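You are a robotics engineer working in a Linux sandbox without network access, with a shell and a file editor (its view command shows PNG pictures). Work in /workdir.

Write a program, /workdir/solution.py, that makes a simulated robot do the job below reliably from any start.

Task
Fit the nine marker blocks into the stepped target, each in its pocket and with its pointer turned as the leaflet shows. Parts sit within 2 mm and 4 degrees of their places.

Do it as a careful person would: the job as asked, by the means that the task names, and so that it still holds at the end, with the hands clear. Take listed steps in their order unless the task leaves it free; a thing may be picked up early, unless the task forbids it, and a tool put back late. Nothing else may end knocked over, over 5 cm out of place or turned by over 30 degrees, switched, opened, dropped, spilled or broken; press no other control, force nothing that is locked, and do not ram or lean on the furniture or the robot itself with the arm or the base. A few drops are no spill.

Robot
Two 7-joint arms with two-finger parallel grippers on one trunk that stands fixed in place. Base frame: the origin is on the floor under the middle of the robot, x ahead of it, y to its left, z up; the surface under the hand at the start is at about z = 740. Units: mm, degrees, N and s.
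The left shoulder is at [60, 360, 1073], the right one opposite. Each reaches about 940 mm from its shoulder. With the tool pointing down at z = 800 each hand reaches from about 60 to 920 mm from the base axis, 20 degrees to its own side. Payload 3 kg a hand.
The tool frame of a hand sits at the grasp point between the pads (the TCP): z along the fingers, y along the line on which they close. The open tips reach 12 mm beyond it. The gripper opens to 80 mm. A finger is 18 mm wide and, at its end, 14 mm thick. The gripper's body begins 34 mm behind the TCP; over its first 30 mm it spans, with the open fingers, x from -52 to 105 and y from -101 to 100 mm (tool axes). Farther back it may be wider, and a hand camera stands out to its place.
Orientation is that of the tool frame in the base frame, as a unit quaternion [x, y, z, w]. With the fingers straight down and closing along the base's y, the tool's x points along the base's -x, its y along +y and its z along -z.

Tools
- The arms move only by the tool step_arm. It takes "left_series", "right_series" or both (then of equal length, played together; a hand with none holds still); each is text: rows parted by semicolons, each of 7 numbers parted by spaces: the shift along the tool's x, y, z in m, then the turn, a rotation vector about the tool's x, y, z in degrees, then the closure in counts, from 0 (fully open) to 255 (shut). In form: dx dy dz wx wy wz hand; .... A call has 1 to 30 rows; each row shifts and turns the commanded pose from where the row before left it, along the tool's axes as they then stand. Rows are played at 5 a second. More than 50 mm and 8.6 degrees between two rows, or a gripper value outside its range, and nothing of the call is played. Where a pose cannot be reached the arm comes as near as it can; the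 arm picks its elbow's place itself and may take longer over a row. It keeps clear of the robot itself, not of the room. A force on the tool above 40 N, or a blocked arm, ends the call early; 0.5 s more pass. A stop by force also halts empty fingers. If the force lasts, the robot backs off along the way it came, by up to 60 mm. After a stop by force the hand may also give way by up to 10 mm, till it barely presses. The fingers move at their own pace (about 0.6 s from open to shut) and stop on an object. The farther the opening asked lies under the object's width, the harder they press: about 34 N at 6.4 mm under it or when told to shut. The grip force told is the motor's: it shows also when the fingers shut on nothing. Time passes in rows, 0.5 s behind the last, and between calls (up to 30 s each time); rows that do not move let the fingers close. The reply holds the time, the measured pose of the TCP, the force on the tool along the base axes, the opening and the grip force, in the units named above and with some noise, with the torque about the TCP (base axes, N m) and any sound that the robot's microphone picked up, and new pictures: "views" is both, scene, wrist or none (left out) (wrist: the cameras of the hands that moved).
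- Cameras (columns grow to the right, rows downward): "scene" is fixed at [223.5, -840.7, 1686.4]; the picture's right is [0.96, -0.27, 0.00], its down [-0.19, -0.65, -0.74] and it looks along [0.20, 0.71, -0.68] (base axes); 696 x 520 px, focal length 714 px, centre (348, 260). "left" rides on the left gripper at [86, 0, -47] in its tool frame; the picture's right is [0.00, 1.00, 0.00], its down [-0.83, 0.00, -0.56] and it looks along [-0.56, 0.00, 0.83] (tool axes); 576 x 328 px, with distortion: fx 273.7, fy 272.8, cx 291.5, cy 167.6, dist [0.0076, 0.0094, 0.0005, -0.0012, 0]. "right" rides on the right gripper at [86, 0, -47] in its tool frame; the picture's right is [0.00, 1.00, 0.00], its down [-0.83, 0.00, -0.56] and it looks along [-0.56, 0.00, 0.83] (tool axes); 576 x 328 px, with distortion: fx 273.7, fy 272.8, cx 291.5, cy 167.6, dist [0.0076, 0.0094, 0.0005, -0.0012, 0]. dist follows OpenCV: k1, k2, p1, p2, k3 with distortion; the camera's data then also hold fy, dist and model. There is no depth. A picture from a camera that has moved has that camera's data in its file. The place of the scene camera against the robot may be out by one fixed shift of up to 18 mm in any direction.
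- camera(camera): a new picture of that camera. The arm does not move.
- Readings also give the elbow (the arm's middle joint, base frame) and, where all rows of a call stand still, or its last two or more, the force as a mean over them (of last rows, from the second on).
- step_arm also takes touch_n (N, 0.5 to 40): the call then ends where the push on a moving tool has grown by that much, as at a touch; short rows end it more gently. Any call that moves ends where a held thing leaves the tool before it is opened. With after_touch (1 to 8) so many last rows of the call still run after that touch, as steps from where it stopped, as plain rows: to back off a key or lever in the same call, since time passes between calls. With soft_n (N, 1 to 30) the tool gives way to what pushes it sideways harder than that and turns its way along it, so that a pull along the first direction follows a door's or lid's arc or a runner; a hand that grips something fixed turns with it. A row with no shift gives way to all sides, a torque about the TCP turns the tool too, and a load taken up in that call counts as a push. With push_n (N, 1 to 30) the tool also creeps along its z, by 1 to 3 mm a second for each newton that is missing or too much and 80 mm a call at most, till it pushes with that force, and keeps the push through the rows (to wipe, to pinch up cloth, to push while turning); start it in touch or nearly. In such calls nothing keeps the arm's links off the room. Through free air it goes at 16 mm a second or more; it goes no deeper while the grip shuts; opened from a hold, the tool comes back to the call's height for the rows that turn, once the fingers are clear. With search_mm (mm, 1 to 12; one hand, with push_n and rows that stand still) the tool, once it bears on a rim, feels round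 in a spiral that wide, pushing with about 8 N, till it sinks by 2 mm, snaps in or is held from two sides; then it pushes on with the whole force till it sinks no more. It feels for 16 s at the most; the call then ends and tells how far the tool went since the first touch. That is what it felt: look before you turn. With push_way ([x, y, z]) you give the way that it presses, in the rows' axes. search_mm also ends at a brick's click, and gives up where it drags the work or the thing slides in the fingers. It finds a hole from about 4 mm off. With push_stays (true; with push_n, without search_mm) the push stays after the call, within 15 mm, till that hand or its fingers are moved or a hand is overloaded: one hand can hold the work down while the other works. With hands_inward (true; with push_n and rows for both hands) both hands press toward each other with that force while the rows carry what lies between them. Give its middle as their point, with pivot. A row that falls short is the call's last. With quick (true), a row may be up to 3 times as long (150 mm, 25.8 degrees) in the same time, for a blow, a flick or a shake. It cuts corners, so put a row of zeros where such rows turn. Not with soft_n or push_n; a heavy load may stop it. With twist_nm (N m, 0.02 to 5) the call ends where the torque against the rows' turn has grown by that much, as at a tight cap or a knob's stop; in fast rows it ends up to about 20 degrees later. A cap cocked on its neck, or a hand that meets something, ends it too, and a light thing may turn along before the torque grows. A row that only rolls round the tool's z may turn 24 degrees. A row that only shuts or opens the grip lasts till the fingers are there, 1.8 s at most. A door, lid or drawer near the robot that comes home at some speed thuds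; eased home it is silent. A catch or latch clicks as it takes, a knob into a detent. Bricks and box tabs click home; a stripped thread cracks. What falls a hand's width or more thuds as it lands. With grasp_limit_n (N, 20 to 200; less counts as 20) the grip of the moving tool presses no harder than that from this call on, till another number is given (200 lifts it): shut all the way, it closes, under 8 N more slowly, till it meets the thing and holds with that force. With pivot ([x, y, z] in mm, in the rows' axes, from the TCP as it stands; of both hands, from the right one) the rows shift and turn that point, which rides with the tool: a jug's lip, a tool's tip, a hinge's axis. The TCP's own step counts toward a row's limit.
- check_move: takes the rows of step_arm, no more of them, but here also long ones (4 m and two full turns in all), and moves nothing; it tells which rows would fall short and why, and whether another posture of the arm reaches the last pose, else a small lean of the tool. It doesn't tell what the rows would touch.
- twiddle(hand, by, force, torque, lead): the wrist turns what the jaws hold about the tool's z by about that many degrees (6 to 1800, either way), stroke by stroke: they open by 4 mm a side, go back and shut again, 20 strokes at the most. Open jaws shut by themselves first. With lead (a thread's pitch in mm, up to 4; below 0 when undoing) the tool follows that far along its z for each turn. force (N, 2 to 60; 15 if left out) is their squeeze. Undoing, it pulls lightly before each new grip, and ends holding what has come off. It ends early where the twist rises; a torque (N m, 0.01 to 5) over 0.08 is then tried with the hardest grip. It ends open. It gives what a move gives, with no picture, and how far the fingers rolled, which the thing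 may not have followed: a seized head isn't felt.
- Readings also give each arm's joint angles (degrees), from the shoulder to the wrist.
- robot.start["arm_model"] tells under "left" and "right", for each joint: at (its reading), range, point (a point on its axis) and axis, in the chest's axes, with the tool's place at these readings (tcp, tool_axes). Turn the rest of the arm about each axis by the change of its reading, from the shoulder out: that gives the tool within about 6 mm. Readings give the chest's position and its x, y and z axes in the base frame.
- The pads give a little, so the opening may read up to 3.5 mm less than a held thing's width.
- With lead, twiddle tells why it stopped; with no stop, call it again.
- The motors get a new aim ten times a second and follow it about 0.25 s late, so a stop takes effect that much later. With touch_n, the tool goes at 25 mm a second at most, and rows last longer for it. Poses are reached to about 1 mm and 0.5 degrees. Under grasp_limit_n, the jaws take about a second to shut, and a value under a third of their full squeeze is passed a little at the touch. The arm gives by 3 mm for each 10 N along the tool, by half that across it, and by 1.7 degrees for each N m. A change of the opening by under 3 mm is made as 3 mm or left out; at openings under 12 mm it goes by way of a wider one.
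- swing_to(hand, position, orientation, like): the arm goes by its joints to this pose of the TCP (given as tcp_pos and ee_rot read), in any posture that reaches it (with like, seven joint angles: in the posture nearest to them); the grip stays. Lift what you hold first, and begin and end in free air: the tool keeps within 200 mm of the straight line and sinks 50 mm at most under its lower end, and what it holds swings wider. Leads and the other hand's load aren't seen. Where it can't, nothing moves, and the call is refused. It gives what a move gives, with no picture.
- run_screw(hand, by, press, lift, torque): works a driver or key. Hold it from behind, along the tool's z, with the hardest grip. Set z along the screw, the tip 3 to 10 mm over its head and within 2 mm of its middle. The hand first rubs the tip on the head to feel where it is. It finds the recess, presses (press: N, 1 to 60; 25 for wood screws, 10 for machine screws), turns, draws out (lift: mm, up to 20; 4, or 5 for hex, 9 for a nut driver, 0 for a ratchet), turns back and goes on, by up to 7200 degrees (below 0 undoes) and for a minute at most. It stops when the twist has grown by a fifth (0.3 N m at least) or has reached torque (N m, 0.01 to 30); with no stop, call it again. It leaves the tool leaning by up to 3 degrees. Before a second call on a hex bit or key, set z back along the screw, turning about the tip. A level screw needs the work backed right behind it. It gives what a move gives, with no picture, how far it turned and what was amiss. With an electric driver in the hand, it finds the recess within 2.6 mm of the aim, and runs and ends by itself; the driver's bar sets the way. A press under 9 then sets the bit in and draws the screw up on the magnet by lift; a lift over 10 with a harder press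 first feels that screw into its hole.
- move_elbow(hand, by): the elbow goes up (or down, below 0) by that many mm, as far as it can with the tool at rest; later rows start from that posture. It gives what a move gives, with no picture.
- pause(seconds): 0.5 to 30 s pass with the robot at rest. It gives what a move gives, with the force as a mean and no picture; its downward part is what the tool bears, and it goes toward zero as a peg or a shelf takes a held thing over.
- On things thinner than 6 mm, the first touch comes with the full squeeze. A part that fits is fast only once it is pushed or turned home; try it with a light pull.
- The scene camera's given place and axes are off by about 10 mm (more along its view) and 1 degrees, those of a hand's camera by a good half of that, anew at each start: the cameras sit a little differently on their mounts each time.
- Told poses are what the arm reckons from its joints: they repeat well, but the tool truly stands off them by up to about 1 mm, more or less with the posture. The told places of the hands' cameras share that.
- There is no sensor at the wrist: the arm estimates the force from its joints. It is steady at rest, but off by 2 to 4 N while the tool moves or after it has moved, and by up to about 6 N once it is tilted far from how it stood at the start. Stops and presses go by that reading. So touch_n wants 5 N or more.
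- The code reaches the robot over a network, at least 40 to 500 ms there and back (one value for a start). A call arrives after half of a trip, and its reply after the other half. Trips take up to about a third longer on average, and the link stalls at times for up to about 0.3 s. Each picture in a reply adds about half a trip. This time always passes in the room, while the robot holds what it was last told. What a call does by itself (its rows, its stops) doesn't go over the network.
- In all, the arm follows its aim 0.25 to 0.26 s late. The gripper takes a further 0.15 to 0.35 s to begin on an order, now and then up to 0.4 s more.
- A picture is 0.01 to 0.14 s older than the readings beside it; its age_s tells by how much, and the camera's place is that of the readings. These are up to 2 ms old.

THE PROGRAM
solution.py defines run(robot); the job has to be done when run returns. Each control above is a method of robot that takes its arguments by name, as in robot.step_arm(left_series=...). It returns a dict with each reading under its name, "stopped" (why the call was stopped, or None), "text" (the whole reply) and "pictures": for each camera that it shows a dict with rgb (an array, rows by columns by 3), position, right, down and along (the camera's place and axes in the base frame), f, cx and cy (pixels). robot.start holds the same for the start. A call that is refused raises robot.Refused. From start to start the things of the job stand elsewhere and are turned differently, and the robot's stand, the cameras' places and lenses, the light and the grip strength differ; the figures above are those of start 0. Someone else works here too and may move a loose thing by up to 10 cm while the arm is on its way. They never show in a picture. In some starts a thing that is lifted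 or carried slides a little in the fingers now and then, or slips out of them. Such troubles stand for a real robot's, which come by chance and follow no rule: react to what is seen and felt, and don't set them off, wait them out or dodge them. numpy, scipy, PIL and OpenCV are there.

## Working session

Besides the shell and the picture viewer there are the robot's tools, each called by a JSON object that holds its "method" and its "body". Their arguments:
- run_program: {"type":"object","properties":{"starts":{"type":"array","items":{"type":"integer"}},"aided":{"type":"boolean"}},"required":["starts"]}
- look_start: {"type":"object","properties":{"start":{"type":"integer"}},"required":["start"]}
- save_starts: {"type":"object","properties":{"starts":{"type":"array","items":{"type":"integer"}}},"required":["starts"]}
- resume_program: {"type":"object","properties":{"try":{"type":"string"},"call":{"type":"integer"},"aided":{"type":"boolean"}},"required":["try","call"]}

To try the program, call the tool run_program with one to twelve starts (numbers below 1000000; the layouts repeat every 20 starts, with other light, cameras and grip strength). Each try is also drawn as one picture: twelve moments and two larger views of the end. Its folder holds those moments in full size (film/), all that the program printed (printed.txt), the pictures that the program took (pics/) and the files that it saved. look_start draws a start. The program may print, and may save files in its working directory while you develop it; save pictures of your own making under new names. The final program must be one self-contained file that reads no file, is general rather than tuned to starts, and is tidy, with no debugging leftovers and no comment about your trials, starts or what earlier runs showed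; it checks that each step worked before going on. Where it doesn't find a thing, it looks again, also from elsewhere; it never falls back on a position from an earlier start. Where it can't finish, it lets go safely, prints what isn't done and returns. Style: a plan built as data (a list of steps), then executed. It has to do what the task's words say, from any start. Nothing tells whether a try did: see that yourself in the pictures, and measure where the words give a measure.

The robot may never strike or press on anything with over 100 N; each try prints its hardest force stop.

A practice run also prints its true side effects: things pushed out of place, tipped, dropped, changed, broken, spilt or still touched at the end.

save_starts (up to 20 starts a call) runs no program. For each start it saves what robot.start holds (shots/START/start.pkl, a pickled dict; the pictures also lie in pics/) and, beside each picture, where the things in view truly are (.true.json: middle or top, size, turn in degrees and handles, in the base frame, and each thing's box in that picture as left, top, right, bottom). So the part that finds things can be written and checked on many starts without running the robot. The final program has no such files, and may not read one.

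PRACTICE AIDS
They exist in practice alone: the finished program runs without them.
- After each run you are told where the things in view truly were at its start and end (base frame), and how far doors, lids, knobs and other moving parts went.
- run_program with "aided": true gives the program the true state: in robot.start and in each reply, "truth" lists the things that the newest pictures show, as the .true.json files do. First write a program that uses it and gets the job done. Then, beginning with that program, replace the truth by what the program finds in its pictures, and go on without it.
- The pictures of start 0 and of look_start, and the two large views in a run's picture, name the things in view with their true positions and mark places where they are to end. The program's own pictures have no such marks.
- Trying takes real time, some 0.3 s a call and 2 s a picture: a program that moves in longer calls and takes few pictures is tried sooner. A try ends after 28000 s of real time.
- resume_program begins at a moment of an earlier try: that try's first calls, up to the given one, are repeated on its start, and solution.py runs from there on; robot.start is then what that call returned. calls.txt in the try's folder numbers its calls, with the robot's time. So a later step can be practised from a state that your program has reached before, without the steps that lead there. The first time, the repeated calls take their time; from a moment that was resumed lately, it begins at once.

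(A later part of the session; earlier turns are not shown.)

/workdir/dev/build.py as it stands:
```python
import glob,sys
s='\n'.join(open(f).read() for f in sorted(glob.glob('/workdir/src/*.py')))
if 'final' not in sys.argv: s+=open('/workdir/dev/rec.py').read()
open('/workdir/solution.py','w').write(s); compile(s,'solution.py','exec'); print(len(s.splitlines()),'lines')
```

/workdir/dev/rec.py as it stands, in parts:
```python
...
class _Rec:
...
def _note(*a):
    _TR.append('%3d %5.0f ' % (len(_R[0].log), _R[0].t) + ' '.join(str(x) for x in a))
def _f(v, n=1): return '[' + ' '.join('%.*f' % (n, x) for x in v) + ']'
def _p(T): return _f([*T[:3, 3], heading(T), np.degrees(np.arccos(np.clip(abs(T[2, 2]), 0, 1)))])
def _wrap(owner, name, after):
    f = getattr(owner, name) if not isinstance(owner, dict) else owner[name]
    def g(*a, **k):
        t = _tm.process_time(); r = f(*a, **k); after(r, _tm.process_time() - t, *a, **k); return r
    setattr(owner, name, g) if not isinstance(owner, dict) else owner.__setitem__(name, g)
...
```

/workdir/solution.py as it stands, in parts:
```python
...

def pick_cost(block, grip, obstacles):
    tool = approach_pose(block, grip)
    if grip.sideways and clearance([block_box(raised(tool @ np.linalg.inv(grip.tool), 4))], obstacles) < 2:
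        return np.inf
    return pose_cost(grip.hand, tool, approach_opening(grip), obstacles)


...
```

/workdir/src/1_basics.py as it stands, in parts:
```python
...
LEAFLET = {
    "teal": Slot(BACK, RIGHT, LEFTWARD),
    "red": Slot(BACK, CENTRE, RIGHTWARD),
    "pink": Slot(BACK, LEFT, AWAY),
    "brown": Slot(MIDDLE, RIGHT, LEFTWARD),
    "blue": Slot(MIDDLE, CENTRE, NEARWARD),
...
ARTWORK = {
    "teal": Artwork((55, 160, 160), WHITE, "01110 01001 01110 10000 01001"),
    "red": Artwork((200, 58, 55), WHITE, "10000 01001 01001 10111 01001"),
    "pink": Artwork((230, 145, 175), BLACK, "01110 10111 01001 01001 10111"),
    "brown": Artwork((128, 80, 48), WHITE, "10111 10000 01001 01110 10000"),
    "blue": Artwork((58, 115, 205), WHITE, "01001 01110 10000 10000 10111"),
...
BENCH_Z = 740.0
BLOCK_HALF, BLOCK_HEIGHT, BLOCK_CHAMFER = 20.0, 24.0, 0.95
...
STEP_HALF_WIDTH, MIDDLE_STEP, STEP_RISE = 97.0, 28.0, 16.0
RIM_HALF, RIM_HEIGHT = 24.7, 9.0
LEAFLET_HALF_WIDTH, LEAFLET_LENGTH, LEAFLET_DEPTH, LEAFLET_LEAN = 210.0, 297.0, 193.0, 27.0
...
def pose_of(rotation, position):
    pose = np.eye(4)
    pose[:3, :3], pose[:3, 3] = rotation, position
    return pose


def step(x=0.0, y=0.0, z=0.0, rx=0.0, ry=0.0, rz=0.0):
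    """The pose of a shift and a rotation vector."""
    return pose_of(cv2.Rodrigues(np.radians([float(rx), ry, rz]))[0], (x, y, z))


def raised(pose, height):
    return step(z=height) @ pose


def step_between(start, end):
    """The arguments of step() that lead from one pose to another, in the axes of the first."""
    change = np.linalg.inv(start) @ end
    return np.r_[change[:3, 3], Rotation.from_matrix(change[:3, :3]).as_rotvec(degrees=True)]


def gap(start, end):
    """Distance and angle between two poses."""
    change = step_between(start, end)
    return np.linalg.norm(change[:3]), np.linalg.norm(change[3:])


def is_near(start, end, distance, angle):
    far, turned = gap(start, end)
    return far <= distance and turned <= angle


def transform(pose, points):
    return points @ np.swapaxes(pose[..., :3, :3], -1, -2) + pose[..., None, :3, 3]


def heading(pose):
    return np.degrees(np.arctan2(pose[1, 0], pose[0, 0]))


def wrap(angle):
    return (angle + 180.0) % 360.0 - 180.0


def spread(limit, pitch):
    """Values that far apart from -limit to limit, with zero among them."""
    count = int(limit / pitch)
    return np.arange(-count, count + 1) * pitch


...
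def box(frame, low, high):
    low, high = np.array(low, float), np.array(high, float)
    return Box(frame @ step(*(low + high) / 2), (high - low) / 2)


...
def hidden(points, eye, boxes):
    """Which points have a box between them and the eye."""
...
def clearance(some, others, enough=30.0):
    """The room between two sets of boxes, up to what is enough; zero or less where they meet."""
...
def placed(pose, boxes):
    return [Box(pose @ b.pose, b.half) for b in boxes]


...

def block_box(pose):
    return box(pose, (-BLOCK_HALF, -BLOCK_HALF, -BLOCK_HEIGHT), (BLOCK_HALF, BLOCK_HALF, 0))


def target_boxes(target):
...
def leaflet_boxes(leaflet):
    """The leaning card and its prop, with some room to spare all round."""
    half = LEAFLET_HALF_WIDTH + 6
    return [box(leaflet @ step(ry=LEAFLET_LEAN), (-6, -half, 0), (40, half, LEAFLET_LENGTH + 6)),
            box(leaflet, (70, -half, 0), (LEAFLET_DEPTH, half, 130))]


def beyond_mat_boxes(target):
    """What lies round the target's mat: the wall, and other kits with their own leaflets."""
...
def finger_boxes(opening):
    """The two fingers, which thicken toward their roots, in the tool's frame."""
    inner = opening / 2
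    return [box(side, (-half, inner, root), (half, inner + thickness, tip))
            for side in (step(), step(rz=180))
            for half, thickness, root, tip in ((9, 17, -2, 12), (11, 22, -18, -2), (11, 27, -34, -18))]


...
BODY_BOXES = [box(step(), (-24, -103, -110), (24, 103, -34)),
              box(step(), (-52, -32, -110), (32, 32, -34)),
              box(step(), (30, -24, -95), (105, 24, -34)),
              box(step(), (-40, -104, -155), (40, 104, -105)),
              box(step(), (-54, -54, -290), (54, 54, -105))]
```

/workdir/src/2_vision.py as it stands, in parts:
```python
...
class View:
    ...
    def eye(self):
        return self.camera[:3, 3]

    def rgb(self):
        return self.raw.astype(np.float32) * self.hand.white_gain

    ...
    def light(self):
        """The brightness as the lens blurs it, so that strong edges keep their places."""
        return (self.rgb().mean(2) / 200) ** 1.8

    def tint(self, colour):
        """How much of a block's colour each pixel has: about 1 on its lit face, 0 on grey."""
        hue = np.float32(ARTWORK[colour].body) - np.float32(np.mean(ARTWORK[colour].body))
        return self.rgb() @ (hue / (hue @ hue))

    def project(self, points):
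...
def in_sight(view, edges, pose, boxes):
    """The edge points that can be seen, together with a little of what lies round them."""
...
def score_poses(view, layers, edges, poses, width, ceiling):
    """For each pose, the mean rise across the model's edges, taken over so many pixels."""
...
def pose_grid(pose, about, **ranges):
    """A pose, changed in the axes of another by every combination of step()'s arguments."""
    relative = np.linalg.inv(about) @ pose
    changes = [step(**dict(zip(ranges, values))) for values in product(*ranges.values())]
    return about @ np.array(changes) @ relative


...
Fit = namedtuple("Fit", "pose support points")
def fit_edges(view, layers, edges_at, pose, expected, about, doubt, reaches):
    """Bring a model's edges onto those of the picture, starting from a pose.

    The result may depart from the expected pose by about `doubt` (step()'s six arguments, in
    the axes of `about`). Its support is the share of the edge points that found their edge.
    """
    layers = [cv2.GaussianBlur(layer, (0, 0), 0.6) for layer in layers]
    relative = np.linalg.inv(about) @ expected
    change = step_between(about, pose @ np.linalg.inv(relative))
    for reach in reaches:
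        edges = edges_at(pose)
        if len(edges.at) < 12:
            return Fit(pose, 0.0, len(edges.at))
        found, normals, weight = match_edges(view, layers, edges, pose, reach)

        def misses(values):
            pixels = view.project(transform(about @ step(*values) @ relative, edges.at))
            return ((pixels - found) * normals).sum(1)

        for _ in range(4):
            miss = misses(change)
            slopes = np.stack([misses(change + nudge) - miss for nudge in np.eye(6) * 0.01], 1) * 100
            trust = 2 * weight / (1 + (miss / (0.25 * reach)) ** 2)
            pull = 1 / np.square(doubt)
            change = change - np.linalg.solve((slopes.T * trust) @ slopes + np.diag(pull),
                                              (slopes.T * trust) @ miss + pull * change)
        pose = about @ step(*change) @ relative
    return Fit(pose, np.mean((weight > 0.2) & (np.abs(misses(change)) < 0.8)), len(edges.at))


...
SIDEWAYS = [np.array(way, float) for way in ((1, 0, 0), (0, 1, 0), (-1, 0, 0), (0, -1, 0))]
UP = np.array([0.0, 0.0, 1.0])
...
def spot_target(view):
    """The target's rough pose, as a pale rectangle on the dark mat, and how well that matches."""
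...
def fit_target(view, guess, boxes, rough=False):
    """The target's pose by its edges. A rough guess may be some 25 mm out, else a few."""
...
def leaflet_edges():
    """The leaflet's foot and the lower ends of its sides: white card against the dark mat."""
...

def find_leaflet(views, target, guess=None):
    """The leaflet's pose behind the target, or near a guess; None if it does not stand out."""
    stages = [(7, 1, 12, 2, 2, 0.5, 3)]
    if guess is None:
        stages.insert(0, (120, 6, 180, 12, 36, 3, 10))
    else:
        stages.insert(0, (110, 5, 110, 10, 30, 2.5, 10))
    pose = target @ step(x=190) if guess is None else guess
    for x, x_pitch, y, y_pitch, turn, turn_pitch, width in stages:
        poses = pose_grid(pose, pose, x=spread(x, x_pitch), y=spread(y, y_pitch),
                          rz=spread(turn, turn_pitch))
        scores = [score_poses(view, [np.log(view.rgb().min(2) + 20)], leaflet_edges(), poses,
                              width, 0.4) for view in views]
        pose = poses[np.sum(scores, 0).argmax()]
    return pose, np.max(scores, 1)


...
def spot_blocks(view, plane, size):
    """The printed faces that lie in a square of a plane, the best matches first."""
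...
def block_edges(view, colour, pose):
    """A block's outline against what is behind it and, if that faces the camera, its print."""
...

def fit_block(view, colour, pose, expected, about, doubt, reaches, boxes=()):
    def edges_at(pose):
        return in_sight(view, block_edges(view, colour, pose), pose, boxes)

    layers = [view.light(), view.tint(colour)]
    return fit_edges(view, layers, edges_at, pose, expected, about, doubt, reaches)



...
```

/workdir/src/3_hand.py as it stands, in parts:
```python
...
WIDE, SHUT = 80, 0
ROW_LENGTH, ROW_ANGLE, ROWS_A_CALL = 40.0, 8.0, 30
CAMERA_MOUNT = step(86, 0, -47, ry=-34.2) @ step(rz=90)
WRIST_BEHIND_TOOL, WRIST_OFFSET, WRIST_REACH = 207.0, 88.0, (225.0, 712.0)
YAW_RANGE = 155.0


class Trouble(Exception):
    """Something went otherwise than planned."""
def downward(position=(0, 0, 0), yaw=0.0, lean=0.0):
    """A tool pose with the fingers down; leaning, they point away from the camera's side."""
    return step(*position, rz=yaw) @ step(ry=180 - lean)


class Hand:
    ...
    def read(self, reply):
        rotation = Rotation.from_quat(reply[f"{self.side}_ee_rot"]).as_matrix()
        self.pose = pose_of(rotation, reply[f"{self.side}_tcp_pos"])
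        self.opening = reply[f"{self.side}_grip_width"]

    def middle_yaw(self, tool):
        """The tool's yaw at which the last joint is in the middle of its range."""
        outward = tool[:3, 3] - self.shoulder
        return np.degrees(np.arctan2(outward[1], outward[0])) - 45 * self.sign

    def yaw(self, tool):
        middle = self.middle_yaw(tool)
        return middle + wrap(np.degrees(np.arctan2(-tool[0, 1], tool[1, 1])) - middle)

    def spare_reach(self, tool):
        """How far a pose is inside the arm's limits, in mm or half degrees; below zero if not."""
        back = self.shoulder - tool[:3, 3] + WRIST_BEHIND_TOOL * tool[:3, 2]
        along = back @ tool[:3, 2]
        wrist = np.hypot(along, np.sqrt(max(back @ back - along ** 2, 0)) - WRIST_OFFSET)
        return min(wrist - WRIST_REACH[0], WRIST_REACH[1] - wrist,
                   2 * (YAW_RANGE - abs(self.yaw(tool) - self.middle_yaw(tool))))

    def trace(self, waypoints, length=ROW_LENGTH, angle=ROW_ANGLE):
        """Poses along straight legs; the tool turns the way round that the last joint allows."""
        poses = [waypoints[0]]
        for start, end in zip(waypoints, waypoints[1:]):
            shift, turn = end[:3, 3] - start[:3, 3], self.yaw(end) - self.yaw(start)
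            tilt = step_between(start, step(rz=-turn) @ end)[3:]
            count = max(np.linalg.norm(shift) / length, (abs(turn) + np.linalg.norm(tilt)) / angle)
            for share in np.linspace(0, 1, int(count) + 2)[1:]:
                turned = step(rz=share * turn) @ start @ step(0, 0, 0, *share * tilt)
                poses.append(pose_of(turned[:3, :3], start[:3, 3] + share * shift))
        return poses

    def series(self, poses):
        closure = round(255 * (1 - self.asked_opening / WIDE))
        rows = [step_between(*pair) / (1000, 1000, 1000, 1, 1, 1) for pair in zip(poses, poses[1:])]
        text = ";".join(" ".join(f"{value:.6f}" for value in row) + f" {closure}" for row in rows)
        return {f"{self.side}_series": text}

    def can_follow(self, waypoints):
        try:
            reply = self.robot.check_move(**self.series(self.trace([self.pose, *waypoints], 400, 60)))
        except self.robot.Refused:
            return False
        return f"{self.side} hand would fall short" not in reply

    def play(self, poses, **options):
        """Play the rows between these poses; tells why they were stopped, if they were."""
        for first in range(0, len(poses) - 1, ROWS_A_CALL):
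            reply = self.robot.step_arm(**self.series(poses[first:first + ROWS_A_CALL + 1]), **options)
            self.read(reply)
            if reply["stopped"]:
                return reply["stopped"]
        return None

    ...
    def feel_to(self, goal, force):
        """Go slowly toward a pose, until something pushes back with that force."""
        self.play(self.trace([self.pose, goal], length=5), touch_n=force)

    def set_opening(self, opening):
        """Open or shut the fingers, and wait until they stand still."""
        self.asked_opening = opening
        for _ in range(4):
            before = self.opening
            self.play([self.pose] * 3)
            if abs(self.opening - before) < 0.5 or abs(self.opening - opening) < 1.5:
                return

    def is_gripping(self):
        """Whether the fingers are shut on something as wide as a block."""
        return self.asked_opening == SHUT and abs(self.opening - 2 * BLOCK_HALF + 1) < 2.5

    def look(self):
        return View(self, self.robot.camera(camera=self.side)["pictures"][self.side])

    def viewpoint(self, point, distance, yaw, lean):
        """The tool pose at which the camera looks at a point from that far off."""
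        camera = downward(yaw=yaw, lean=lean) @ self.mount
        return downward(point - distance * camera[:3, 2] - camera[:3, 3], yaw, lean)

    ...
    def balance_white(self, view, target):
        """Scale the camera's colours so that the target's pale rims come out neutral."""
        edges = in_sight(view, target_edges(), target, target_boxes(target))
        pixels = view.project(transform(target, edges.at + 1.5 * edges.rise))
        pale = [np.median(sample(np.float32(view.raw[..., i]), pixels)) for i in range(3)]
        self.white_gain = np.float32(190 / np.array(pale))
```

```bash
cd /workdir && grep -B4 -A12 "28.10" runs/009*/trace.txt | cut -c1-200; grep -h -B5 -E "feel 10.0 \[\S+ \S+ (9|1[0-9])\." runs/009*/trace.txt | grep -E "held|fit_t|feel 10" | cut -c1-120
```

```text
runs/009_start15/trace.txt- 54    95   observe teal [0.1 -0.3 0.5 -1.3 0.2 -0.4] seat 1.7 1.3; green [3.1 1.0 0.3 -0.1 0.1 -0.8]
runs/009_start15/trace.txt- 57   109 MOVE pink right from [449.9 92.1 764.5 -54.5 0.6] to [388.6 -13.7 764.3 -30.3 0.2] yaws 35 60 lean 0 [0 -9 -12] 0 ASIDE 1.0s
runs/009_start15/trace.txt- 58   109   observe pink [0.2 0.6 0.4 0.3 0.7 0.8]
runs/009_start15/trace.txt- 60   113     feel 8.0 [-0.0 0.7 -0.1] [-0.2 -0.1 -0.2] [1.0, 2.5, 0.8] 
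runs/009_start15/trace.txt: 64   118   held pink [-0.67 0.45 12.35 -1.45 28.10 0.13] 1.00/55 w 38.9
runs/009_start15/trace.txt- 66   121   held pink [-0.63 -0.10 0.36 -0.27 0.15 0.11] 1.00/55 w 38.9
runs/009_start15/trace.txt- 67   124     feel 8.0 [-0.1 0.1 0.1] [0.1 -0.1 -0.2] [2.3, 2.2, 1.2] 
runs/009_start15/trace.txt- 68   126     feel 10.0 [-0.2 0.9 2.8] [0.2 -0.2 -0.2] [0.9, 2.6, 6.0] 
runs/009_start15/trace.txt- 71   129   observe pink [-0.8 0.7 -0.2 0.1 -0.3 0.7]
runs/009_start15/trace.txt- 73   134 MOVE red right from [366.5 281.8 764.2 97.4 0.4] to [620.1 55.1 807.6 -90.3 0.2] yaws 7 180 lean 0 [0 0 -12] 0  0.0s
runs/009_start15/trace.txt- 74   134   observe red [0.1 0.2 0.5 -0.1 0.5 0.2]
runs/009_start15/trace.txt- 76   138     feel 8.0 [-0.1 -0.3 -0.7] [-0.1 0.3 -0.1] [1.3, 1.6, 1.0] 
runs/009_start15/trace.txt- 80   142   held red [-0.68 0.17 0.04 0.25 -0.12 0.14] 0.98/120 w 39.3
runs/009_start15/trace.txt- 82   150   held red [-0.31 0.01 0.18 -0.14 -0.07 0.14] 1.00/120 w 39.3
runs/009_start15/trace.txt- 82   150   fit_target [-0.99 -0.27 0.29 0.01 0.09 0.27] 0.81/118
runs/009_start15/trace.txt- 83   152     feel 8.0 [-0.2 0.7 -0.0] [-0.1 0.2 0.2] [1.8, 1.4, 3.1] 
runs/009_start15/trace.txt- 84   153     feel 8.0 [0.4 0.1 0.4] [0.1 -0.3 -0.2] [3.4, 2.1, -0.3] 
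116   195   held brown [-0.83 0.09 -0.14 -0.09 1.12 0.48] 1.00/53 w 39.2
118   200   held brown [0.07 0.12 -0.39 -0.29 -1.65 -0.29] 1.00/53 w 39.2
118   200   fit_target [1.39 -0.54 0.75 -0.02 -0.11 0.55] 0.73/175
121   204     feel 10.0 [-0.1 0.6 11.2] [-0.2 -0.1 -0.2] [-2.6, 1.1, 0.7] touch
123   206   held brown [-0.02 0.03 0.22 -0.06 0.83 -0.10] 1.00/53 w 39.2
123   206   fit_target [1.40 -0.75 0.36 -0.11 -0.11 0.52] 0.71/173
125   209     feel 10.0 [-0.7 0.7 10.0] [0.0 0.2 0.0] [-4.3, 1.7, 1.9] touch
127   210   held brown [-0.04 -0.03 -0.16 0.02 -0.72 -0.03] 0.98/53 w 39.2
127   210   fit_target [1.33 -0.69 0.49 -0.11 -0.09 0.68] 0.70/173
129   214     feel 10.0 [-0.5 0.5 10.5] [-0.1 0.0 0.2] [-2.4, -0.8, 1.0] touch
131   215   held brown [0.02 0.02 0.00 0.02 0.03 0.02] 1.00/53 w 39.2
131   215   fit_target [1.24 -0.27 0.56 -0.03 -0.11 0.51] 0.70/174
133   219     feel 10.0 [-0.9 -0.1 9.1] [0.1 0.0 0.0] [-2.0, 0.9, -0.4] touch
 81   143   held pink [-0.10 -0.07 1.18 -0.15 0.49 -0.09] 1.00/108 w 39.1
 83   146   held pink [-0.08 0.01 0.07 -0.05 0.00 -0.03] 1.00/107 w 39.1
 83   146   fit_target [-0.05 0.51 -0.18 -0.06 -0.00 -0.07] 0.89/196
 86   151     feel 10.0 [-0.1 0.3 10.4] [0.0 0.0 -0.2] [0.9, -0.6, 0.7] touch
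103   171   held brown [-0.87 -0.10 0.44 0.04 1.03 0.45] 1.00/95 w 39.1
105   175   held brown [0.03 -0.01 -0.02 0.13 0.03 -0.00] 1.00/95 w 39.1
105   175   fit_target [0.86 0.51 -0.06 0.25 0.05 0.17] 0.89/245
108   179     feel 10.0 [0.8 0.4 12.3] [-0.3 -0.3 -0.2] [-1.0, 0.1, 0.7] touch
110   180   held brown [0.01 0.01 0.00 -0.05 0.05 -0.02] 1.00/95 w 39.1
110   180   fit_target [0.89 0.48 0.26 0.40 0.03 0.11] 0.90/247
113   185     feel 10.0 [0.1 -0.6 10.6] [0.0 -0.1 0.3] [-2.5, 0.3, 1.0] touch
232   381   held green [0.25 -0.08 -0.23 -0.07 0.60 -0.01] 1.00/91 w 39.1
234   385   held green [-0.04 -0.01 0.06 0.08 0.06 0.08] 1.00/93 w 39.1
234   385   fit_target [0.03 -0.52 -0.43 -0.23 0.15 -0.10] 0.95/149
237   390     feel 10.0 [0.1 0.6 11.2] [-0.0 0.0 -0.2] [-0.1, 0.1, 0.5] touch
```

```bash
cd /workdir && python - <<'E'
import re
def sub(path, old, new, count=1):
    s=open(path).read(); assert old in s, (path, old[:60]); open(path,'w').write(s.replace(old,new,count))
# ---- basics
p='src/1_basics.py'
sub(p,'''def block_box(pose):
    return box(pose, (-BLOCK_HALF, -BLOCK_HALF, -BLOCK_HEIGHT), (BLOCK_HALF, BLOCK_HALF, 0))
''','''BLOCK_CORNERS = np.array(list(product(*[(-BLOCK_HALF, BLOCK_HALF)] * 2, (-BLOCK_HEIGHT, 0))))
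BLOCK_MIDDLE, TURNED_OVER = step(z=-BLOCK_HEIGHT / 2), step(z=-BLOCK_HEIGHT, rx=180)


def block_box(pose):
    return box(pose, BLOCK_CORNERS[0], BLOCK_CORNERS[-1])


def tilt(pose):
    return np.degrees(np.arccos(np.clip(pose[2, 2], -1, 1)))
''')
sub(p,'''    inner = opening / 2
    return [box(side, (-half, inner, root), (half, inner + thickness, tip))
            for side in (step(), step(rz=180))
            for half, thickness, root, tip in ((9, 17, -2, 12), (11, 22, -18, -2), (11, 27, -34, -18))]
''','''    sections = ((9, 17, -2, 12), (11, 22, -18, -2), (11, 27, -34, -18))
    return [box(step(rz=turn), (-half, opening / 2, root), (half, opening / 2 + thickness, tip))
            for turn, (half, thickness, root, tip) in product((0, 180), sections)]
''')
# ---- vision
p='src/2_vision.py'
sub(p,'''            slopes = np.stack([misses(change + nudge) - miss for nudge in np.eye(6) * 0.01], 1) * 100
''','''            slopes = np.stack([misses(change + nudge / 100) - miss for nudge in np.eye(6)], 1) * 100
''')
s=open(p).read()
a=s.index('def find_leaflet('); b=s.index('# -----',a)
s=s[:a]+'''def find_leaflet(views, target):
    """The leaflet's pose behind the target; None if it stands out in none of the views."""
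    pose = target @ step(x=190)
    for x, x_pitch, y, y_pitch, turn, turn_pitch, width in ((120, 6, 180, 12, 36, 3, 10),
                                                            (7, 1, 12, 2, 2, 0.5, 3)):
        poses = pose_grid(pose, pose, x=spread(x, x_pitch), y=spread(y, y_pitch),
                          rz=spread(turn, turn_pitch))
        scores = np.array([score_poses(view, [np.log(view.rgb().min(2) + 20)], leaflet_edges(),
                                       poses, width, 0.4) for view in views])
        best = scores.sum(0).argmax()
        pose = poses[best]
    return pose if scores[:, best].max() > 0.24 else None


'''+s[b:]
a=s.index('def fit_block(')
s=s[:a]+'''def fit_block(view, colour, expected, about, doubt, play, boxes=()):
    """A block's pose by its edges, begun where it is expected and at the best place within play."""
    def edges_at(pose):
        return in_sight(view, block_edges(view, colour, pose), pose, boxes)

    edges = edges_at(expected)
    if len(edges.at) < 12:
        return Fit(expected, 0.0, 0)
    layers = [view.light(), view.tint(colour)]
    pixels_a_mm = view.focal[0] / np.linalg.norm(view.eye - expected[:3, 3])
    reaches = np.clip(np.array([2.0, 1.5, 1.0, 0.7]) * pixels_a_mm, 1.5, 7)
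    poses = pose_grid(expected, about, **play)
    scores = score_poses(view, layers, edges, poses, max(2, 1.6 * pixels_a_mm), 0.15)
    fits = [fit_edges(view, layers, edges_at, start, expected, about, doubt, reaches)
            for start in (expected, poses[scores.argmax()])]
    return max(fits, key=lambda fit: fit.support)


def fit_held_block(view, colour, expected):
    """The pose of a block between the pads, where it may have slid and turned."""
    play = dict(x=spread(12, 1.5), z=spread(15, 1.5), ry=spread(28, 4))
    return fit_block(view, colour, expected, view.tool @ step(z=7), (6, 1, 6, 0.7, 8, 1), play)


def fit_resting_block(view, colour, expected, boxes):
    """The pose of a block that lies within a few mm of where it is expected."""
    doubt = (4, 4, 4, 4, 4, 4)
    if tilt(expected) < 6:
        expected, doubt = step(*expected[:3, 3], rz=heading(expected)), (5, 5, 1, 2, 2, 5)
        if abs(expected[2, 3] - BENCH_Z - BLOCK_HEIGHT) < 4:
            expected[2, 3] = BENCH_Z + BLOCK_HEIGHT
    play = dict(x=spread(5, 1.25), y=spread(5, 1.25), rz=spread(4, 4))
    return fit_block(view, colour, expected, expected, doubt, play, boxes)


# ---------------------------------------------------------------------------------------------
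# Finding a block that has fallen, whichever way up it lies
# ---------------------------------------------------------------------------------------------

def hue_and_saturation(colour):
    return cv2.cvtColor(np.float32([[ARTWORK[colour].body]]), cv2.COLOR_RGB2HSV)[0, 0, :2]


def patches(view, colour, shapes):
    """The pixels of each patch of a block's colour, the largest first, outside convex shapes."""
    hue, saturation = hue_and_saturation(colour)
    hsv = cv2.cvtColor(cv2.GaussianBlur(view.rgb(), (0, 0), 0.7), cv2.COLOR_RGB2HSV)
    mask = np.uint8((np.abs(wrap(hsv[..., 0] - hue)) < 12) & (hsv[..., 1] > 0.5 * saturation)
                    & (hsv[..., 2] > 30))
    for points in shapes:
        cv2.fillConvexPoly(mask, cv2.convexHull(np.int32(view.project(points).round())), 0)
    mask = cv2.morphologyEx(mask, cv2.MORPH_OPEN, np.ones((3, 3), np.uint8))
    count, labels = cv2.connectedComponents(cv2.dilate(mask, np.ones((7, 7), np.uint8)))
    found = [np.argwhere(labels * mask == label)[:, ::-1] for label in range(1, count)]
    return sorted((pixels for pixels in found if len(pixels) > 80), key=len, reverse=True)


def intersect(views, outlines):
    """The point, a little above the bench, that lies in the middle of a patch in each view."""
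    middles = [(pixels.min(0) + pixels.max(0)) / 2 for pixels in outlines]
    height = BENCH_Z + BLOCK_HEIGHT

    def misses(point):
        return np.r_[np.ravel([view.project(point[None])[0] - middle
                               for view, middle in zip(views, middles)]), (point[2] - height) / 30]

    return least_squares(misses, (*views[0].eye[:2], height)).x


def fit_outlines(views, outlines):
    """The pose of a block whose outline in each view is that of a patch; None if there is none."""
    ways = np.array([step(rz=turn)[:2, 0] for turn in range(0, 360, 15)]).T
    extents = np.array([(pixels @ ways).max(0) for pixels in outlines])

    def misses(poses):
        corners = transform(poses @ np.linalg.inv(BLOCK_MIDDLE), BLOCK_CORNERS)
        return np.stack([(view.project(corners) @ ways).max(-2) for view in views], -2) - extents

    middle = step(*intersect(views, outlines))
    poses = np.array([middle @ step(rz=turn) @ step(rx=slope) @ step(rz=spin) for turn, slope, spin
                      in product(range(0, 360, 15), range(0, 91, 10), range(0, 90, 15))])
    unshifted = misses(poses) @ (np.eye(len(ways.T)) - np.linalg.pinv(ways) @ ways)
    fits = [(least_squares(lambda values, pose=pose: misses(pose @ step(*values)).ravel(),
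                           np.zeros(6), loss="cauchy", f_scale=1.5, max_nfev=40), pose)
            for pose in poses[np.abs(unshifted).sum((1, 2)).argsort()[:120:8]]]
    fit, pose = min(fits, key=lambda pair: pair[0].cost)
    if np.median(np.abs(fit.fun)) > 1.5:
        return None
    return pose @ step(*fit.x) @ np.linalg.inv(BLOCK_MIDDLE)


def orient_print(views, colour, pose):
    """The same shape with its print where it is seen, or else on the large face that is hidden."""
    def facing(face, view):
        return face[:3, 2] @ (view.eye - face[:3, 3]) / np.linalg.norm(view.eye - face[:3, 3])

    faces = (pose, pose @ TURNED_OVER)
    sightings = [(sighting.match, face @ step(rz=90 * round(turn / 90)))
                 for face, view in product(faces, views) if facing(face, view) > 0.3
                 for sighting in spot_blocks(view, face, 40) if sighting.colour == colour
                 for turn in step_between(face, sighting.pose)[5:]]
    match, seen = max(sightings, key=lambda pair: pair[0], default=(0, None))
    if match > 0.55:
        return seen
    return min(faces, key=lambda face: max(facing(face, view) for view in views))
'''
open(p,'w').write(s)
# ---- hand
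p='src/3_hand.py'
sub(p,'''YAW_RANGE = 155.0
''','''YAW_RANGE = 155.0
REST_JOINTS = [-30, -37, 0, 151, 0, 66, -30]
''')
sub(p,'''        self.opening = reply[f"{self.side}_grip_width"]
''','''        self.opening = reply[f"{self.side}_grip_width"]
        self.joints = reply[f"{self.side}_joint angles"]
        self.elbow = np.array(reply[f"{self.side}_elbow"])

    def command(self, control, **arguments):
        """Call a control that moves the arm; tells why it was stopped, if it was."""
        try:
            reply = getattr(self.robot, control)(**arguments)
        except self.robot.Refused as refusal:
            raise Trouble(f"the {self.side} arm refused to move: {refusal}") from refusal
        self.read(reply)
        return reply["stopped"]
''')
sub(p,'''            tilt = step_between(start, step(rz=-turn) @ end)[3:]
            count = max(np.linalg.norm(shift) / length, (abs(turn) + np.linalg.norm(tilt)) / angle)
            for share in np.linspace(0, 1, int(count) + 2)[1:]:
                turned = step(rz=share * turn) @ start @ step(0, 0, 0, *share * tilt)
''','''            tip = step_between(start, step(rz=-turn) @ end)[3:]
            count = max(np.linalg.norm(shift) / length, (abs(turn) + np.linalg.norm(tip)) / angle)
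            for share in np.linspace(0, 1, int(count) + 2)[1:]:
                turned = step(rz=share * turn) @ start @ step(0, 0, 0, *share * tip)
''')
sub(p,'''        try:
            reply = self.robot.check_move(**self.series(self.trace([self.pose, *waypoints], 400, 60)))
''','''        series = self.series(self.trace([self.pose, *waypoints], 400, 60))
        try:
            reply = self.robot.check_move(**series)
''')
sub(p,'''            reply = self.robot.step_arm(**self.series(poses[first:first + ROWS_A_CALL + 1]), **options)
            self.read(reply)
            if reply["stopped"]:
                return reply["stopped"]
''','''            series = self.series(poses[first:first + ROWS_A_CALL + 1])
            stopped = self.command("step_arm", **series, **options)
            if stopped:
                return stopped
''')
sub(p,'''    def set_opening(self''','''    def feel_for_hole(self, force):
        """Bearing on a rim, feel round for the hole and push down into it."""
        down = [float(part) for part in -self.pose[2, :3]]
        self.play([self.pose] * 3, push_n=force, push_way=down, search_mm=4)

    def raise_elbow(self):
        """Bring the elbow back up if it has drifted round to one side."""
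        wrist = self.pose[:3, 3] - WRIST_BEHIND_TOOL * self.pose[:3, 2]
        across = np.cross(UP, wrist - self.shoulder)
        if abs((self.elbow - self.shoulder) @ across) > 60 * np.linalg.norm(across):
            self.command("move_elbow", hand=self.side, by=200)

    def is_wound_up(self):
        return max(abs(self.joints[0]), abs(self.joints[2])) > 90

    def unwind(self):
        """At rest, take the posture that leaves the joints the most room."""
        self.command("swing_to", hand=self.side, position=self.rest[:3, 3].tolist(), like=REST_JOINTS,
                     orientation=Rotation.from_matrix(self.rest[:3, :3]).as_quat().tolist())

    def set_opening(self''')
E
cat > src/4_planner.py <<'E'

# ---------------------------------------------------------------------------------------------
# What is known of the bench
# ---------------------------------------------------------------------------------------------

MAT_LOW, MAT_HIGH = (-300, -330), (400, 330)


class Bench:
    def __init__(self):
        self.target = self.leaflet = None
        self.blocks = {}
        self.lost = {}  # for each block that has to be looked for, where it was last

    def seat(self, colour):
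        return self.target @ seat(colour)

    def is_seated(self, colour):
        return colour in self.blocks and is_near(self.blocks[colour], self.seat(colour), 4, 6)

    def loose(self):
        return [colour for colour in self.blocks if not self.is_seated(colour)]

    def note(self, colour, pose):
        self.lost.pop(colour, None)
        self.blocks[colour] = pose
        if self.is_seated(colour):
            self.blocks[colour] = self.seat(colour)

    def lose(self, colour):
        if colour in self.blocks:
            self.lost[colour] = self.blocks.pop(colour)[:3, 3]

    def block_boxes(self, *without):
        return [block_box(pose) for colour, pose in self.blocks.items() if colour not in without]

    def fixtures(self):
        boxes = [box(step(z=BENCH_Z), (0, -900, -50), (1500, 900, 0))]
        if self.target is not None:
            boxes += target_boxes(self.target) + beyond_mat_boxes(self.target)
        if self.leaflet is not None:
            boxes += leaflet_boxes(self.leaflet)
        return boxes

    def obstacles(self, *without):
        return self.fixtures() + self.block_boxes(*without)

    def observe(self, view, centre, held=None):
        """Bring the blocks up to date with a picture; returns those that it shows for certain."""
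        seen = set()
        for colour in [colour for colour in self.blocks if colour != held]:
            fit = fit_resting_block(view, colour, self.blocks[colour], self.obstacles(colour))
            if fit.points >= 45 and fit.support > 0.75:
                self.note(colour, fit.pose)
                seen.add(colour)
            elif fit.points >= 30 and fit.support < 0.4:
                self.lose(colour)
        return seen | self.discover(view, centre, 280, set(LEAFLET) - seen - {held})

    def discover(self, view, centre, size, wanted):
        """Note those of the wanted blocks that lie face up on a square of the bench."""
        found = set()
        for colour, pose, match in spot_blocks(view, step(*centre[:2], BENCH_Z + BLOCK_HEIGHT), size):
            if match > 0.68 and colour in wanted - found:
                fit = fit_resting_block(view, colour, pose, self.obstacles(colour))
                room = clearance([block_box(fit.pose)], self.obstacles(colour))
                if fit.points >= 45 and fit.support > 0.7 and room > -5:
                    self.note(colour, fit.pose)
                    found.add(colour)
        return found

    def strays(self, view, colour):
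        """(point, pixels) for each patch of a block's colour on the mat that nothing explains."""
        card = np.array(list(product([0], (-LEAFLET_HALF_WIDTH, 0, LEAFLET_HALF_WIDTH),
                                     np.linspace(15, LEAFLET_LENGTH, 5))))
        shapes = [transform(self.leaflet @ step(ry=LEAFLET_LEAN), card)]
        shapes += [transform(pose, BLOCK_CORNERS * 1.05) for other, pose in self.blocks.items()
                   if abs(hue_and_saturation(other)[0] - hue_and_saturation(colour)[0]) < 15]
        for pixels in patches(view, colour, shapes):
            point = intersect([view], [pixels])
            place = transform(np.linalg.inv(self.target), point[None])[0, :2]
            width = np.ptp(pixels, axis=0).max() / view.focal[0] * np.linalg.norm(view.eye - point)
            if (place > MAT_LOW).all() and (place < MAT_HIGH).all() and 15 < width < 130:
                yield point, pixels


# ---------------------------------------------------------------------------------------------
# Choosing grips, moves and routes
# ---------------------------------------------------------------------------------------------

PICK_OPENING, RELEASE_OPENING = 50, 47
HOVER_TO_PICK, HOVER_TO_PLACE = 60.0, 45.0
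FINGER_ROOM, BODY_ROOM, TRAVEL_ROOM = (2.0, 8.0), (4.0, 15.0), (3.0, 15.0)  # least and ample
LEANS, STEEP_LEANS = (0, 8, -8, 15, -15, 22, -22, 30, -30), (40, -40, 50, -50)
MAT_SPOTS = list(product(range(-210, 50, 35), range(-210, 211, 35)))

# In a cramped place the hand keeps off the block's middle: along its sides, upward, or sideways,
# so that one finger pushes the block to the other as they shut.
OFFSETS = sorted(product((0, -9, 9), (0, -7, 7, -15, 15), (0, 4)), key=np.linalg.norm)

# A block that is let go at these tilts comes to rest face up; one that lies face down is first
# brought onto its side.
TO_FACE_UP, TO_ITS_SIDE = (0, 12, -12, 24, -24, 34, -34), (90, -90, 100, -100, 108, -108)

# `tool` is the tool's pose in the block's frame once the fingers are shut on it.
Grip = namedtuple("Grip", "hand tool sideways")
Move = namedtuple("Move", "colour grip goal")


def backed(tool, distance):
    """The tool drawn back as steeply upward as it can go without moving across its pads."""
    way = tool[2, :3] * (1, 0, 1)
    return tool @ step(*distance * way / np.linalg.norm(way))


def approach_pose(block, grip):
    return block @ grip.tool @ step(y=grip.sideways)


def approach_opening(grip):
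    return PICK_OPENING + 2 * abs(grip.sideways)


def grips(hands, block, offsets):
    """(awkwardness, grip) with the pads on two opposite sides and their tips at the middle."""
    leans = LEANS if tilt(block) < 6 else LEANS + STEEP_LEANS
    for across in (way for way in SIDEWAYS if abs(block[2, :3] @ way) < 0.6):
        up = max((way for way in (*SIDEWAYS, UP, -UP) if way @ across == 0),
                 key=lambda way: block[2, :3] @ way)
        centre = BLOCK_MIDDLE @ pose_of(np.c_[np.cross(across, up), across, up], 0)
        for (along, sideways, above), lean, hand in product(offsets, leans, hands):
            slant = np.sin(np.radians(lean))
            tips = downward((along + 5 * slant, 0, above + 9 * abs(slant)), lean=lean)
            awkward = 0.8 * abs(lean) + 2 * abs(along) + 2 * abs(sideways) + (4 + abs(lean)) * above
            yield awkward, Grip(hand, centre @ tips @ step(z=-12), sideways)


def pose_cost(hand, tool, opening, obstacles):
    """How awkward it is to come down to a tool pose from above; infinite if it cannot be done."""
    reach = min(hand.spare_reach(tool), hand.spare_reach(backed(tool, HOVER_TO_PICK)))
    if reach < 0 or tilt(tool) < 125:
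        return np.inf
    cost = 0.4 * max(0, 50 - reach) + 0.05 * abs(hand.yaw(tool))
    for shape, (least, ample) in ((BODY_BOXES, BODY_ROOM), (finger_boxes(opening), FINGER_ROOM)):
        room = clearance(placed(tool, shape) + placed(backed(tool, 40), shape), obstacles, ample)
        if room < least:
            return np.inf
        cost += 25 * (ample - room) / (ample - least)
    return cost


def pick_cost(block, grip, obstacles):
    tool = approach_pose(block, grip)
    pushed = block_box(raised(tool @ np.linalg.inv(grip.tool), 4))
    if grip.sideways and clearance([pushed], obstacles) < 2:
        return np.inf
    return pose_cost(grip.hand, tool, approach_opening(grip), obstacles)


def ranked(options):
    """The possible ones of these (cost, option) pairs, the cheapest first."""
    return sorted((pair for pair in options if pair[0] < np.inf), key=lambda pair: pair[0])


def letting_go(held, goal, obstacles):
    """Of these (cost, grip) pairs, those with which a block can be let go at a goal."""
    return ranked((cost + pose_cost(grip.hand, goal @ grip.tool, RELEASE_OPENING, obstacles), grip)
                  for cost, grip in held)


def tipped(flat, grip, angle):
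    """A block's pose on the mat, tilted about the line between the pads."""
    axis = np.round(grip.tool[:3, 1])
    pose = flat @ BLOCK_MIDDLE @ step(0, 0, 0, *angle * axis) @ np.linalg.inv(BLOCK_MIDDLE)
    return raised(pose, BENCH_Z - transform(pose, BLOCK_CORNERS)[:, 2].min())


class Planner:
    def __init__(self, hands, bench):
        self.hands, self.bench = hands, bench

    def holds(self, block, obstacles):
        """The ways to take hold of a block; grips off its middle only where others are tight."""
        found = []
        for offsets in (OFFSETS[:1], OFFSETS[1:]):
            found = ranked(found + [(awkward + pick_cost(block, grip, obstacles), grip)
                                    for awkward, grip in grips(self.hands, block, offsets)])
            if found and found[0][0] < 45:
                break
        return found

    def at_its_turn(self, colour):
        """The fixed things and the seated blocks as they will be when this block's turn comes."""
        earlier = list(LEAFLET)[:list(LEAFLET).index(colour)]
        return self.bench.fixtures() + [block_box(self.bench.seat(other)) for other in earlier]

    def moves(self, colour):
        """Moves that bring a block nearer to its seat, the best first."""
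        bench = self.bench
        block, goal, obstacles = bench.blocks[colour], bench.seat(colour), bench.obstacles(colour)
        others = [other for other in bench.loose() if other != colour]
        for other in others:
            if self.must_make_way(other, colour):
                yield from self.moves_aside(other)
        held = self.holds(block, obstacles)
        if tilt(block) < 60 and clearance([block_box(raised(goal, 15))], obstacles) > 2:
            for _, grip in letting_go(held, goal, obstacles)[:6]:
                yield Move(colour, grip, goal)
        yield from self.moves_aside(colour, held)
        for (_, grip), other in product(self.holds(block, bench.obstacles(colour, *others))[:1],
                                        others):
            if pick_cost(block, grip, [block_box(bench.blocks[other])]) == np.inf:
                yield from self.moves_aside(other)

    def must_make_way(self, other, colour):
        """Whether a loose block lies on another's seat, or would be shut in once that is taken."""
        block, seated = self.bench.blocks[other], block_box(self.bench.seat(colour))
        room = clearance([block_box(block)], [seated], 130)
        then = self.at_its_turn(colour) + [seated]
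        return room < 12 or room < 130 and not any(
            awkward + pick_cost(block, grip, then) < 60
            for awkward, grip in grips(self.hands, block, OFFSETS[:1]))

    def moves_aside(self, colour, held=None):
        """Moves to a free spot on the mat that leave the block nearer to lying face up."""
        block, obstacles = self.bench.blocks[colour], self.bench.obstacles(colour)
        if held is None:
            held = self.holds(block, obstacles)
        places = self.staging_places(colour) if held else []
        for angle in TO_FACE_UP if tilt(block) < 135 else TO_ITS_SIDE:
            usable = [(cost, grip) for cost, grip in held
                      if tilt(tipped(step(), grip, angle) @ grip.tool) > 125][:12]
            found = []
            for onward_cost, flat in places:
                options = ranked((onward_cost + cost + pose_cost(grip.hand, goal @ grip.tool,
                                                                 RELEASE_OPENING, obstacles),
                                  Move(colour, grip, goal))
                                 for cost, grip in usable for goal in [tipped(flat, grip, angle)])
                found += options[:1]
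                if len(found) > 15:
                    break
            yield from (move for _, move in ranked(found)[:6])

    def staging_places(self, colour):
        """(cost, pose) on the mat from which a block can go straight to its seat."""
        bench, later = self.bench, self.at_its_turn(colour)
        onward = letting_go(grips(self.hands, step(), OFFSETS[:1]), bench.seat(colour), later)[:4]
        obstacles = bench.obstacles(colour) + later
        poses = [spot @ step(rz=turn)
                 for spot, turn in product(self.free_spots(colour)[:12], range(0, 360, 30))]
        costs = [min((cost + pick_cost(pose, grip, obstacles) for cost, grip in onward),
                     default=np.inf) for pose in poses]
        return [(cost, pose) for cost, pose in zip(costs, poses) if cost < np.inf]

    def free_spots(self, colour):
        """Places on the mat with room round them: the roomiest and then the nearest come first."""
        bench, rated = self.bench, []
        others = bench.obstacles(colour)[1:]
        for x, y in MAT_SPOTS:
            spot = bench.target @ step(x, y, BLOCK_HEIGHT)
            room = clearance([block_box(spot)], others, 60)
            if room > 25:
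                rated.append((0.03 * gap(spot, bench.blocks[colour])[0] - room, spot))
        return [spot for _, spot in ranked(rated)]

    def route(self, hand, start, goal, move=None):
        """Waypoints up, across and down that keep the hand and its load clear, or else None."""
        shape, obstacles = finger_boxes(WIDE) + BODY_BOXES, self.bench.obstacles()
        if move:
            shape = [*finger_boxes(PICK_OPENING), *BODY_BOXES, block_box(np.linalg.inv(move.grip.tool))]
            obstacles = self.bench.obstacles(move.colour)
        lowest = min(start[2, 3], goal[2, 3])
        best, (most, ample) = None, TRAVEL_ROOM
        for rise, retreat in sorted(product((0, 25, 50, 90, 150, 230), (0, 70, 140, 220)), key=sum):
            first, last = (raised(end, max(0, lowest + rise - end[2, 3])) for end in (start, goal))
            crossing = [first, last]
            if retreat:
                turning_point = (first[:3, 3] + last[:3, 3]) / 2
                turning_point[0] = min(first[0, 3], last[0, 3]) - retreat + 70
                if move and turning_point[0] < self.bench.target[0, 3] + MAT_SPOTS[0][0]:
                    continue
                crossing[1:1] = [pose_of(end[:3, :3], turning_point) for end in (first, last)]
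            poses = hand.trace(crossing, 20, 8)
            if min(map(hand.spare_reach, poses)) < min(0, hand.spare_reach(start)):
                continue
            sweep = [part for pose in poses for part in placed(pose, shape)]
            room = clearance(sweep, obstacles, ample)
            if room > most + 1:
                best, most = [*crossing, goal], room
            if room >= ample:
                break
        if best is None:
            return None
        return [end for before, end in zip([start, *best], best)
                if end is goal or not is_near(before, end, 2, 1)]
E
cat > src/5_job.py <<'E'

# ---------------------------------------------------------------------------------------------
# The job
# ---------------------------------------------------------------------------------------------

OVERVIEW, SEARCH_VIEW, CLOSE_UP = 440.0, 330.0, 200.0
TOUCH, PUSH = 8.0, 12.0
SURVEY_POINTS = ((-90, 150), (110, 170))
SEARCH_POINTS = ((0, 0), (-150, 0), (-150, 220), (40, 220), (200, 270), (150, 60))


class Job:
    def __init__(self, robot):
        self.left, self.right = self.hands = Hand(robot, "left"), Hand(robot, "right")
        self.bench = Bench()
        self.planner = Planner(self.hands, self.bench)
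        self.views = []
        self.held = None

    # ----- Getting about

    def use(self, hand):
        """Take the other hand out of this one's way, and this arm into an easy posture."""
        self.park(self.left if hand is self.right else self.right)
        if hand.is_wound_up():
            self.park(hand)
        hand.raise_elbow()

    def park(self, hand):
        if not is_near(hand.pose, hand.rest, 10, 5):
            self.travel(hand, hand.rest)
        if hand.is_wound_up():
            hand.unwind()

    def travel(self, hand, goal):
        route = self.planner.route(hand, hand.pose, goal, self.held)
        if route is None:
            raise Trouble(f"there is no clear way for the {hand.side} hand")
        hand.move(*route)

    def look_at(self, hand, point, distance, yaw=0):
        """A picture of a point from about that far off; None if the hand cannot get there."""
        self.use(hand)
        for lean, turn in product((-20, -10, 0, 10, 20), (0, 15, -15)):
            tool = hand.viewpoint(point, distance, yaw + turn, lean)
            room = clearance(placed(tool, finger_boxes(WIDE) + BODY_BOXES), self.bench.obstacles())
            if hand.spare_reach(tool) > 10 and room > 25:
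                route = self.planner.route(hand, hand.pose, tool)
                if route and hand.can_follow(route):
                    hand.asked_opening = WIDE
                    hand.move(*route)
                    return hand.look()
        return None

    def nearer_first(self, point):
        return sorted(self.hands, key=lambda hand: np.linalg.norm(hand.shoulder - point))

    def on_bench(self, x, y, z=0.0):
        return (self.bench.target @ step(x, y, z))[:3, 3]

    # ----- Learning the bench

    def find_target(self):
        for x, y, hand in product((620, 780, 480), (120, 320), self.hands):
            view = self.look_at(hand, np.array([x, y * hand.sign, BENCH_Z]), OVERVIEW)
            match, pose = spot_target(view) if view else (0, None)
            if match > 0.62:
                self.bench.target = pose
                return
        raise Trouble("the target is not to be seen")

    def survey(self, hand):
        views = [self.look_at(hand, self.on_bench(x, y * hand.sign), OVERVIEW)
                 for x, y in SURVEY_POINTS]
        if not any(views):
            raise Trouble(f"the {hand.side} hand cannot look over the bench")
        self.views += filter(None, views)

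    def locate_leaflet(self):
        for y, hand in product((60, 0, 260), self.hands):
            leaflet = find_leaflet(self.views, self.bench.target)
            if leaflet is not None:
                self.bench.leaflet = leaflet
                return
            view = self.look_at(hand, self.on_bench(170, y * hand.sign), OVERVIEW)
            self.views += filter(None, [view])
        raise Trouble("the leaflet is not to be seen")

    def calibrate(self, hand):
        views, targets = [], []
        for yaw in (0, 55, -55, 30, -30, 80 * -hand.sign):
            view = self.look_at(hand, self.on_bench(0, 0, MIDDLE_STEP), CLOSE_UP, yaw)
            fit = fit_target(view, self.bench.target, [], rough=True) if view else None
            if fit and fit.support > 0.6:
                views.append(view)
                targets.append(fit.pose)
            if len(views) == 3:
                hand.balance_white(views[0], targets[0])
                self.bench.target = hand.calibrate(views, targets)
                self.views += views
                return
        raise Trouble(f"the {hand.side} camera does not make out the target")

    def locate_blocks(self):
        bench = self.bench
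        for view in self.views:
            bench.discover(view, view.eye + (100, 0, 0), 700, set(LEAFLET) - set(bench.blocks))
        for colour in LEAFLET:
            if colour not in bench.blocks:
                self.seek(colour)

    def seek(self, colour):
        """Look for a block where it was last, then all over the mat; False if it is not found."""
        points = [self.bench.lost.pop(colour)] if colour in self.bench.lost else []
        points += [self.on_bench(x, side) for x, y in SEARCH_POINTS for side in sorted({y, -y})]
        for point in points:
            views = (self.look_at(hand, point, SEARCH_VIEW) for hand in self.nearer_first(point))
            view = next(filter(None, views), None)
            for place, _ in list(self.bench.strays(view, colour))[:2] if view else []:
                if self.examine(colour, place):
                    return True
        return False

    def examine(self, colour, point):
        """Look at a patch of a block's colour from several sides, and note the block if it is."""
        views, outlines = [], []
        for hand, yaw in product(self.nearer_first(point), (0, 70, -70, 120, -120)):
            view = self.look_at(hand, point, CLOSE_UP, yaw)
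            near = [pixels for place, pixels in (self.bench.strays(view, colour) if view else [])
                    if np.linalg.norm(place - point) < 70]
            if view and not near and not views:
                return False
            if near:
                views.append(view)
                outlines.append(near[0])
                pose = fit_outlines(views, outlines) if len(views) >= 3 else None
                if pose is not None:
                    self.bench.note(colour, orient_print(views, colour, pose))
                    return True
            if len(views) == 5:
                break
        return False

    # ----- Handling a block

    def fit(self, colour):
        for _ in range(12):
            if colour not in self.bench.blocks and not self.seek(colour):
                raise Trouble(f"the {colour} block is not to be seen")
            for other in list(self.bench.lost):
                self.seek(other)
            if self.bench.is_seated(colour):
                return
            if self.pick(self.approach(colour)):
                self.place()
        raise Trouble(f"the {colour} block does not get to its pocket")

    def approach(self, colour):
        """Take the first move that the arm can do to its end, and go to above its block."""
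        for move in self.planner.moves(colour):
            hand, place = move.grip.hand, move.goal @ move.grip.tool
            pick = approach_pose(self.bench.blocks[move.colour], move.grip)
            above = backed(pick, HOVER_TO_PICK)
            onward = self.planner.route(hand, above, raised(place, HOVER_TO_PLACE), move)
            if onward:
                self.use(hand)
                there = self.planner.route(hand, hand.pose, above)
                if there and hand.can_follow([*there, pick, above, *onward, place]):
                    hand.asked_opening = approach_opening(move.grip)
                    hand.move(*there)
                    hand.raise_elbow()
                    return move
        self.bench.lose(colour)
        raise Trouble(f"there is no way to move the {colour} block")

    def pick(self, move):
        """Look at the block, take it and lift it; False if it no longer lies as was planned for."""
        colour, hand, bench = move.colour, move.grip.hand, self.bench
        expected = bench.blocks[colour]
        bench.observe(hand.look(), expected[:3, 3])
        if (bench.lost or not is_near(bench.blocks[colour], expected, 8, 8)
                or pick_cost(bench.blocks[colour], move.grip, bench.obstacles(colour)) == np.inf):
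            return False
        tool = approach_pose(bench.blocks[colour], move.grip)
        hand.move(backed(tool, 32))
        hand.feel_to(tool, TOUCH)
        if not is_near(hand.pose, tool, 2.5, 2):
            bench.lose(colour)
            raise Trouble(f"the fingers met something on the way down to the {colour} block")
        self.held = move
        hand.set_opening(SHUT)
        self.check_grip()
        hand.move(backed(hand.pose, HOVER_TO_PICK))
        self.measure_grip(hand.look())
        return True

    def check_grip(self):
        if not self.held.grip.hand.is_gripping():
            raise Trouble(f"the {self.held.colour} block is not in the fingers")

    def measure_grip(self, view):
        """See how the held block sits in the fingers; False if the picture leaves that open."""
        self.check_grip()
        colour, grip, _ = self.held
        fit = fit_held_block(view, colour, view.tool @ np.linalg.inv(grip.tool))
        if fit.support > 0.7:
            grip = grip._replace(tool=np.linalg.inv(fit.pose) @ view.tool)
            self.held = self.held._replace(grip=grip)
        return fit.support > 0.7

    def release_pose(self, goal):
        """Where the tool has to be to let the block go at a goal, gripped as it now is."""
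        colour, grip, _ = self.held
        tool = goal @ grip.tool
        if not has_room(grip.hand, tool, self.bench.obstacles(colour)):
            raise Trouble(f"the {colour} block has slid too far in the fingers")
        return tool

    def place(self):
        """Carry the held block to its goal, let it go there and see how it lies."""
        colour, grip, goal = self.held
        hand = grip.hand
        self.travel(hand, raised(self.release_pose(goal), HOVER_TO_PLACE))
        if is_near(goal, self.bench.seat(colour), 1, 1):
            self.insert()
        else:
            self.measure_grip(hand.look())
            hand.feel_to(raised(goal @ self.held.grip.tool, -10), TOUCH)
        hand.set_opening(RELEASE_OPENING)
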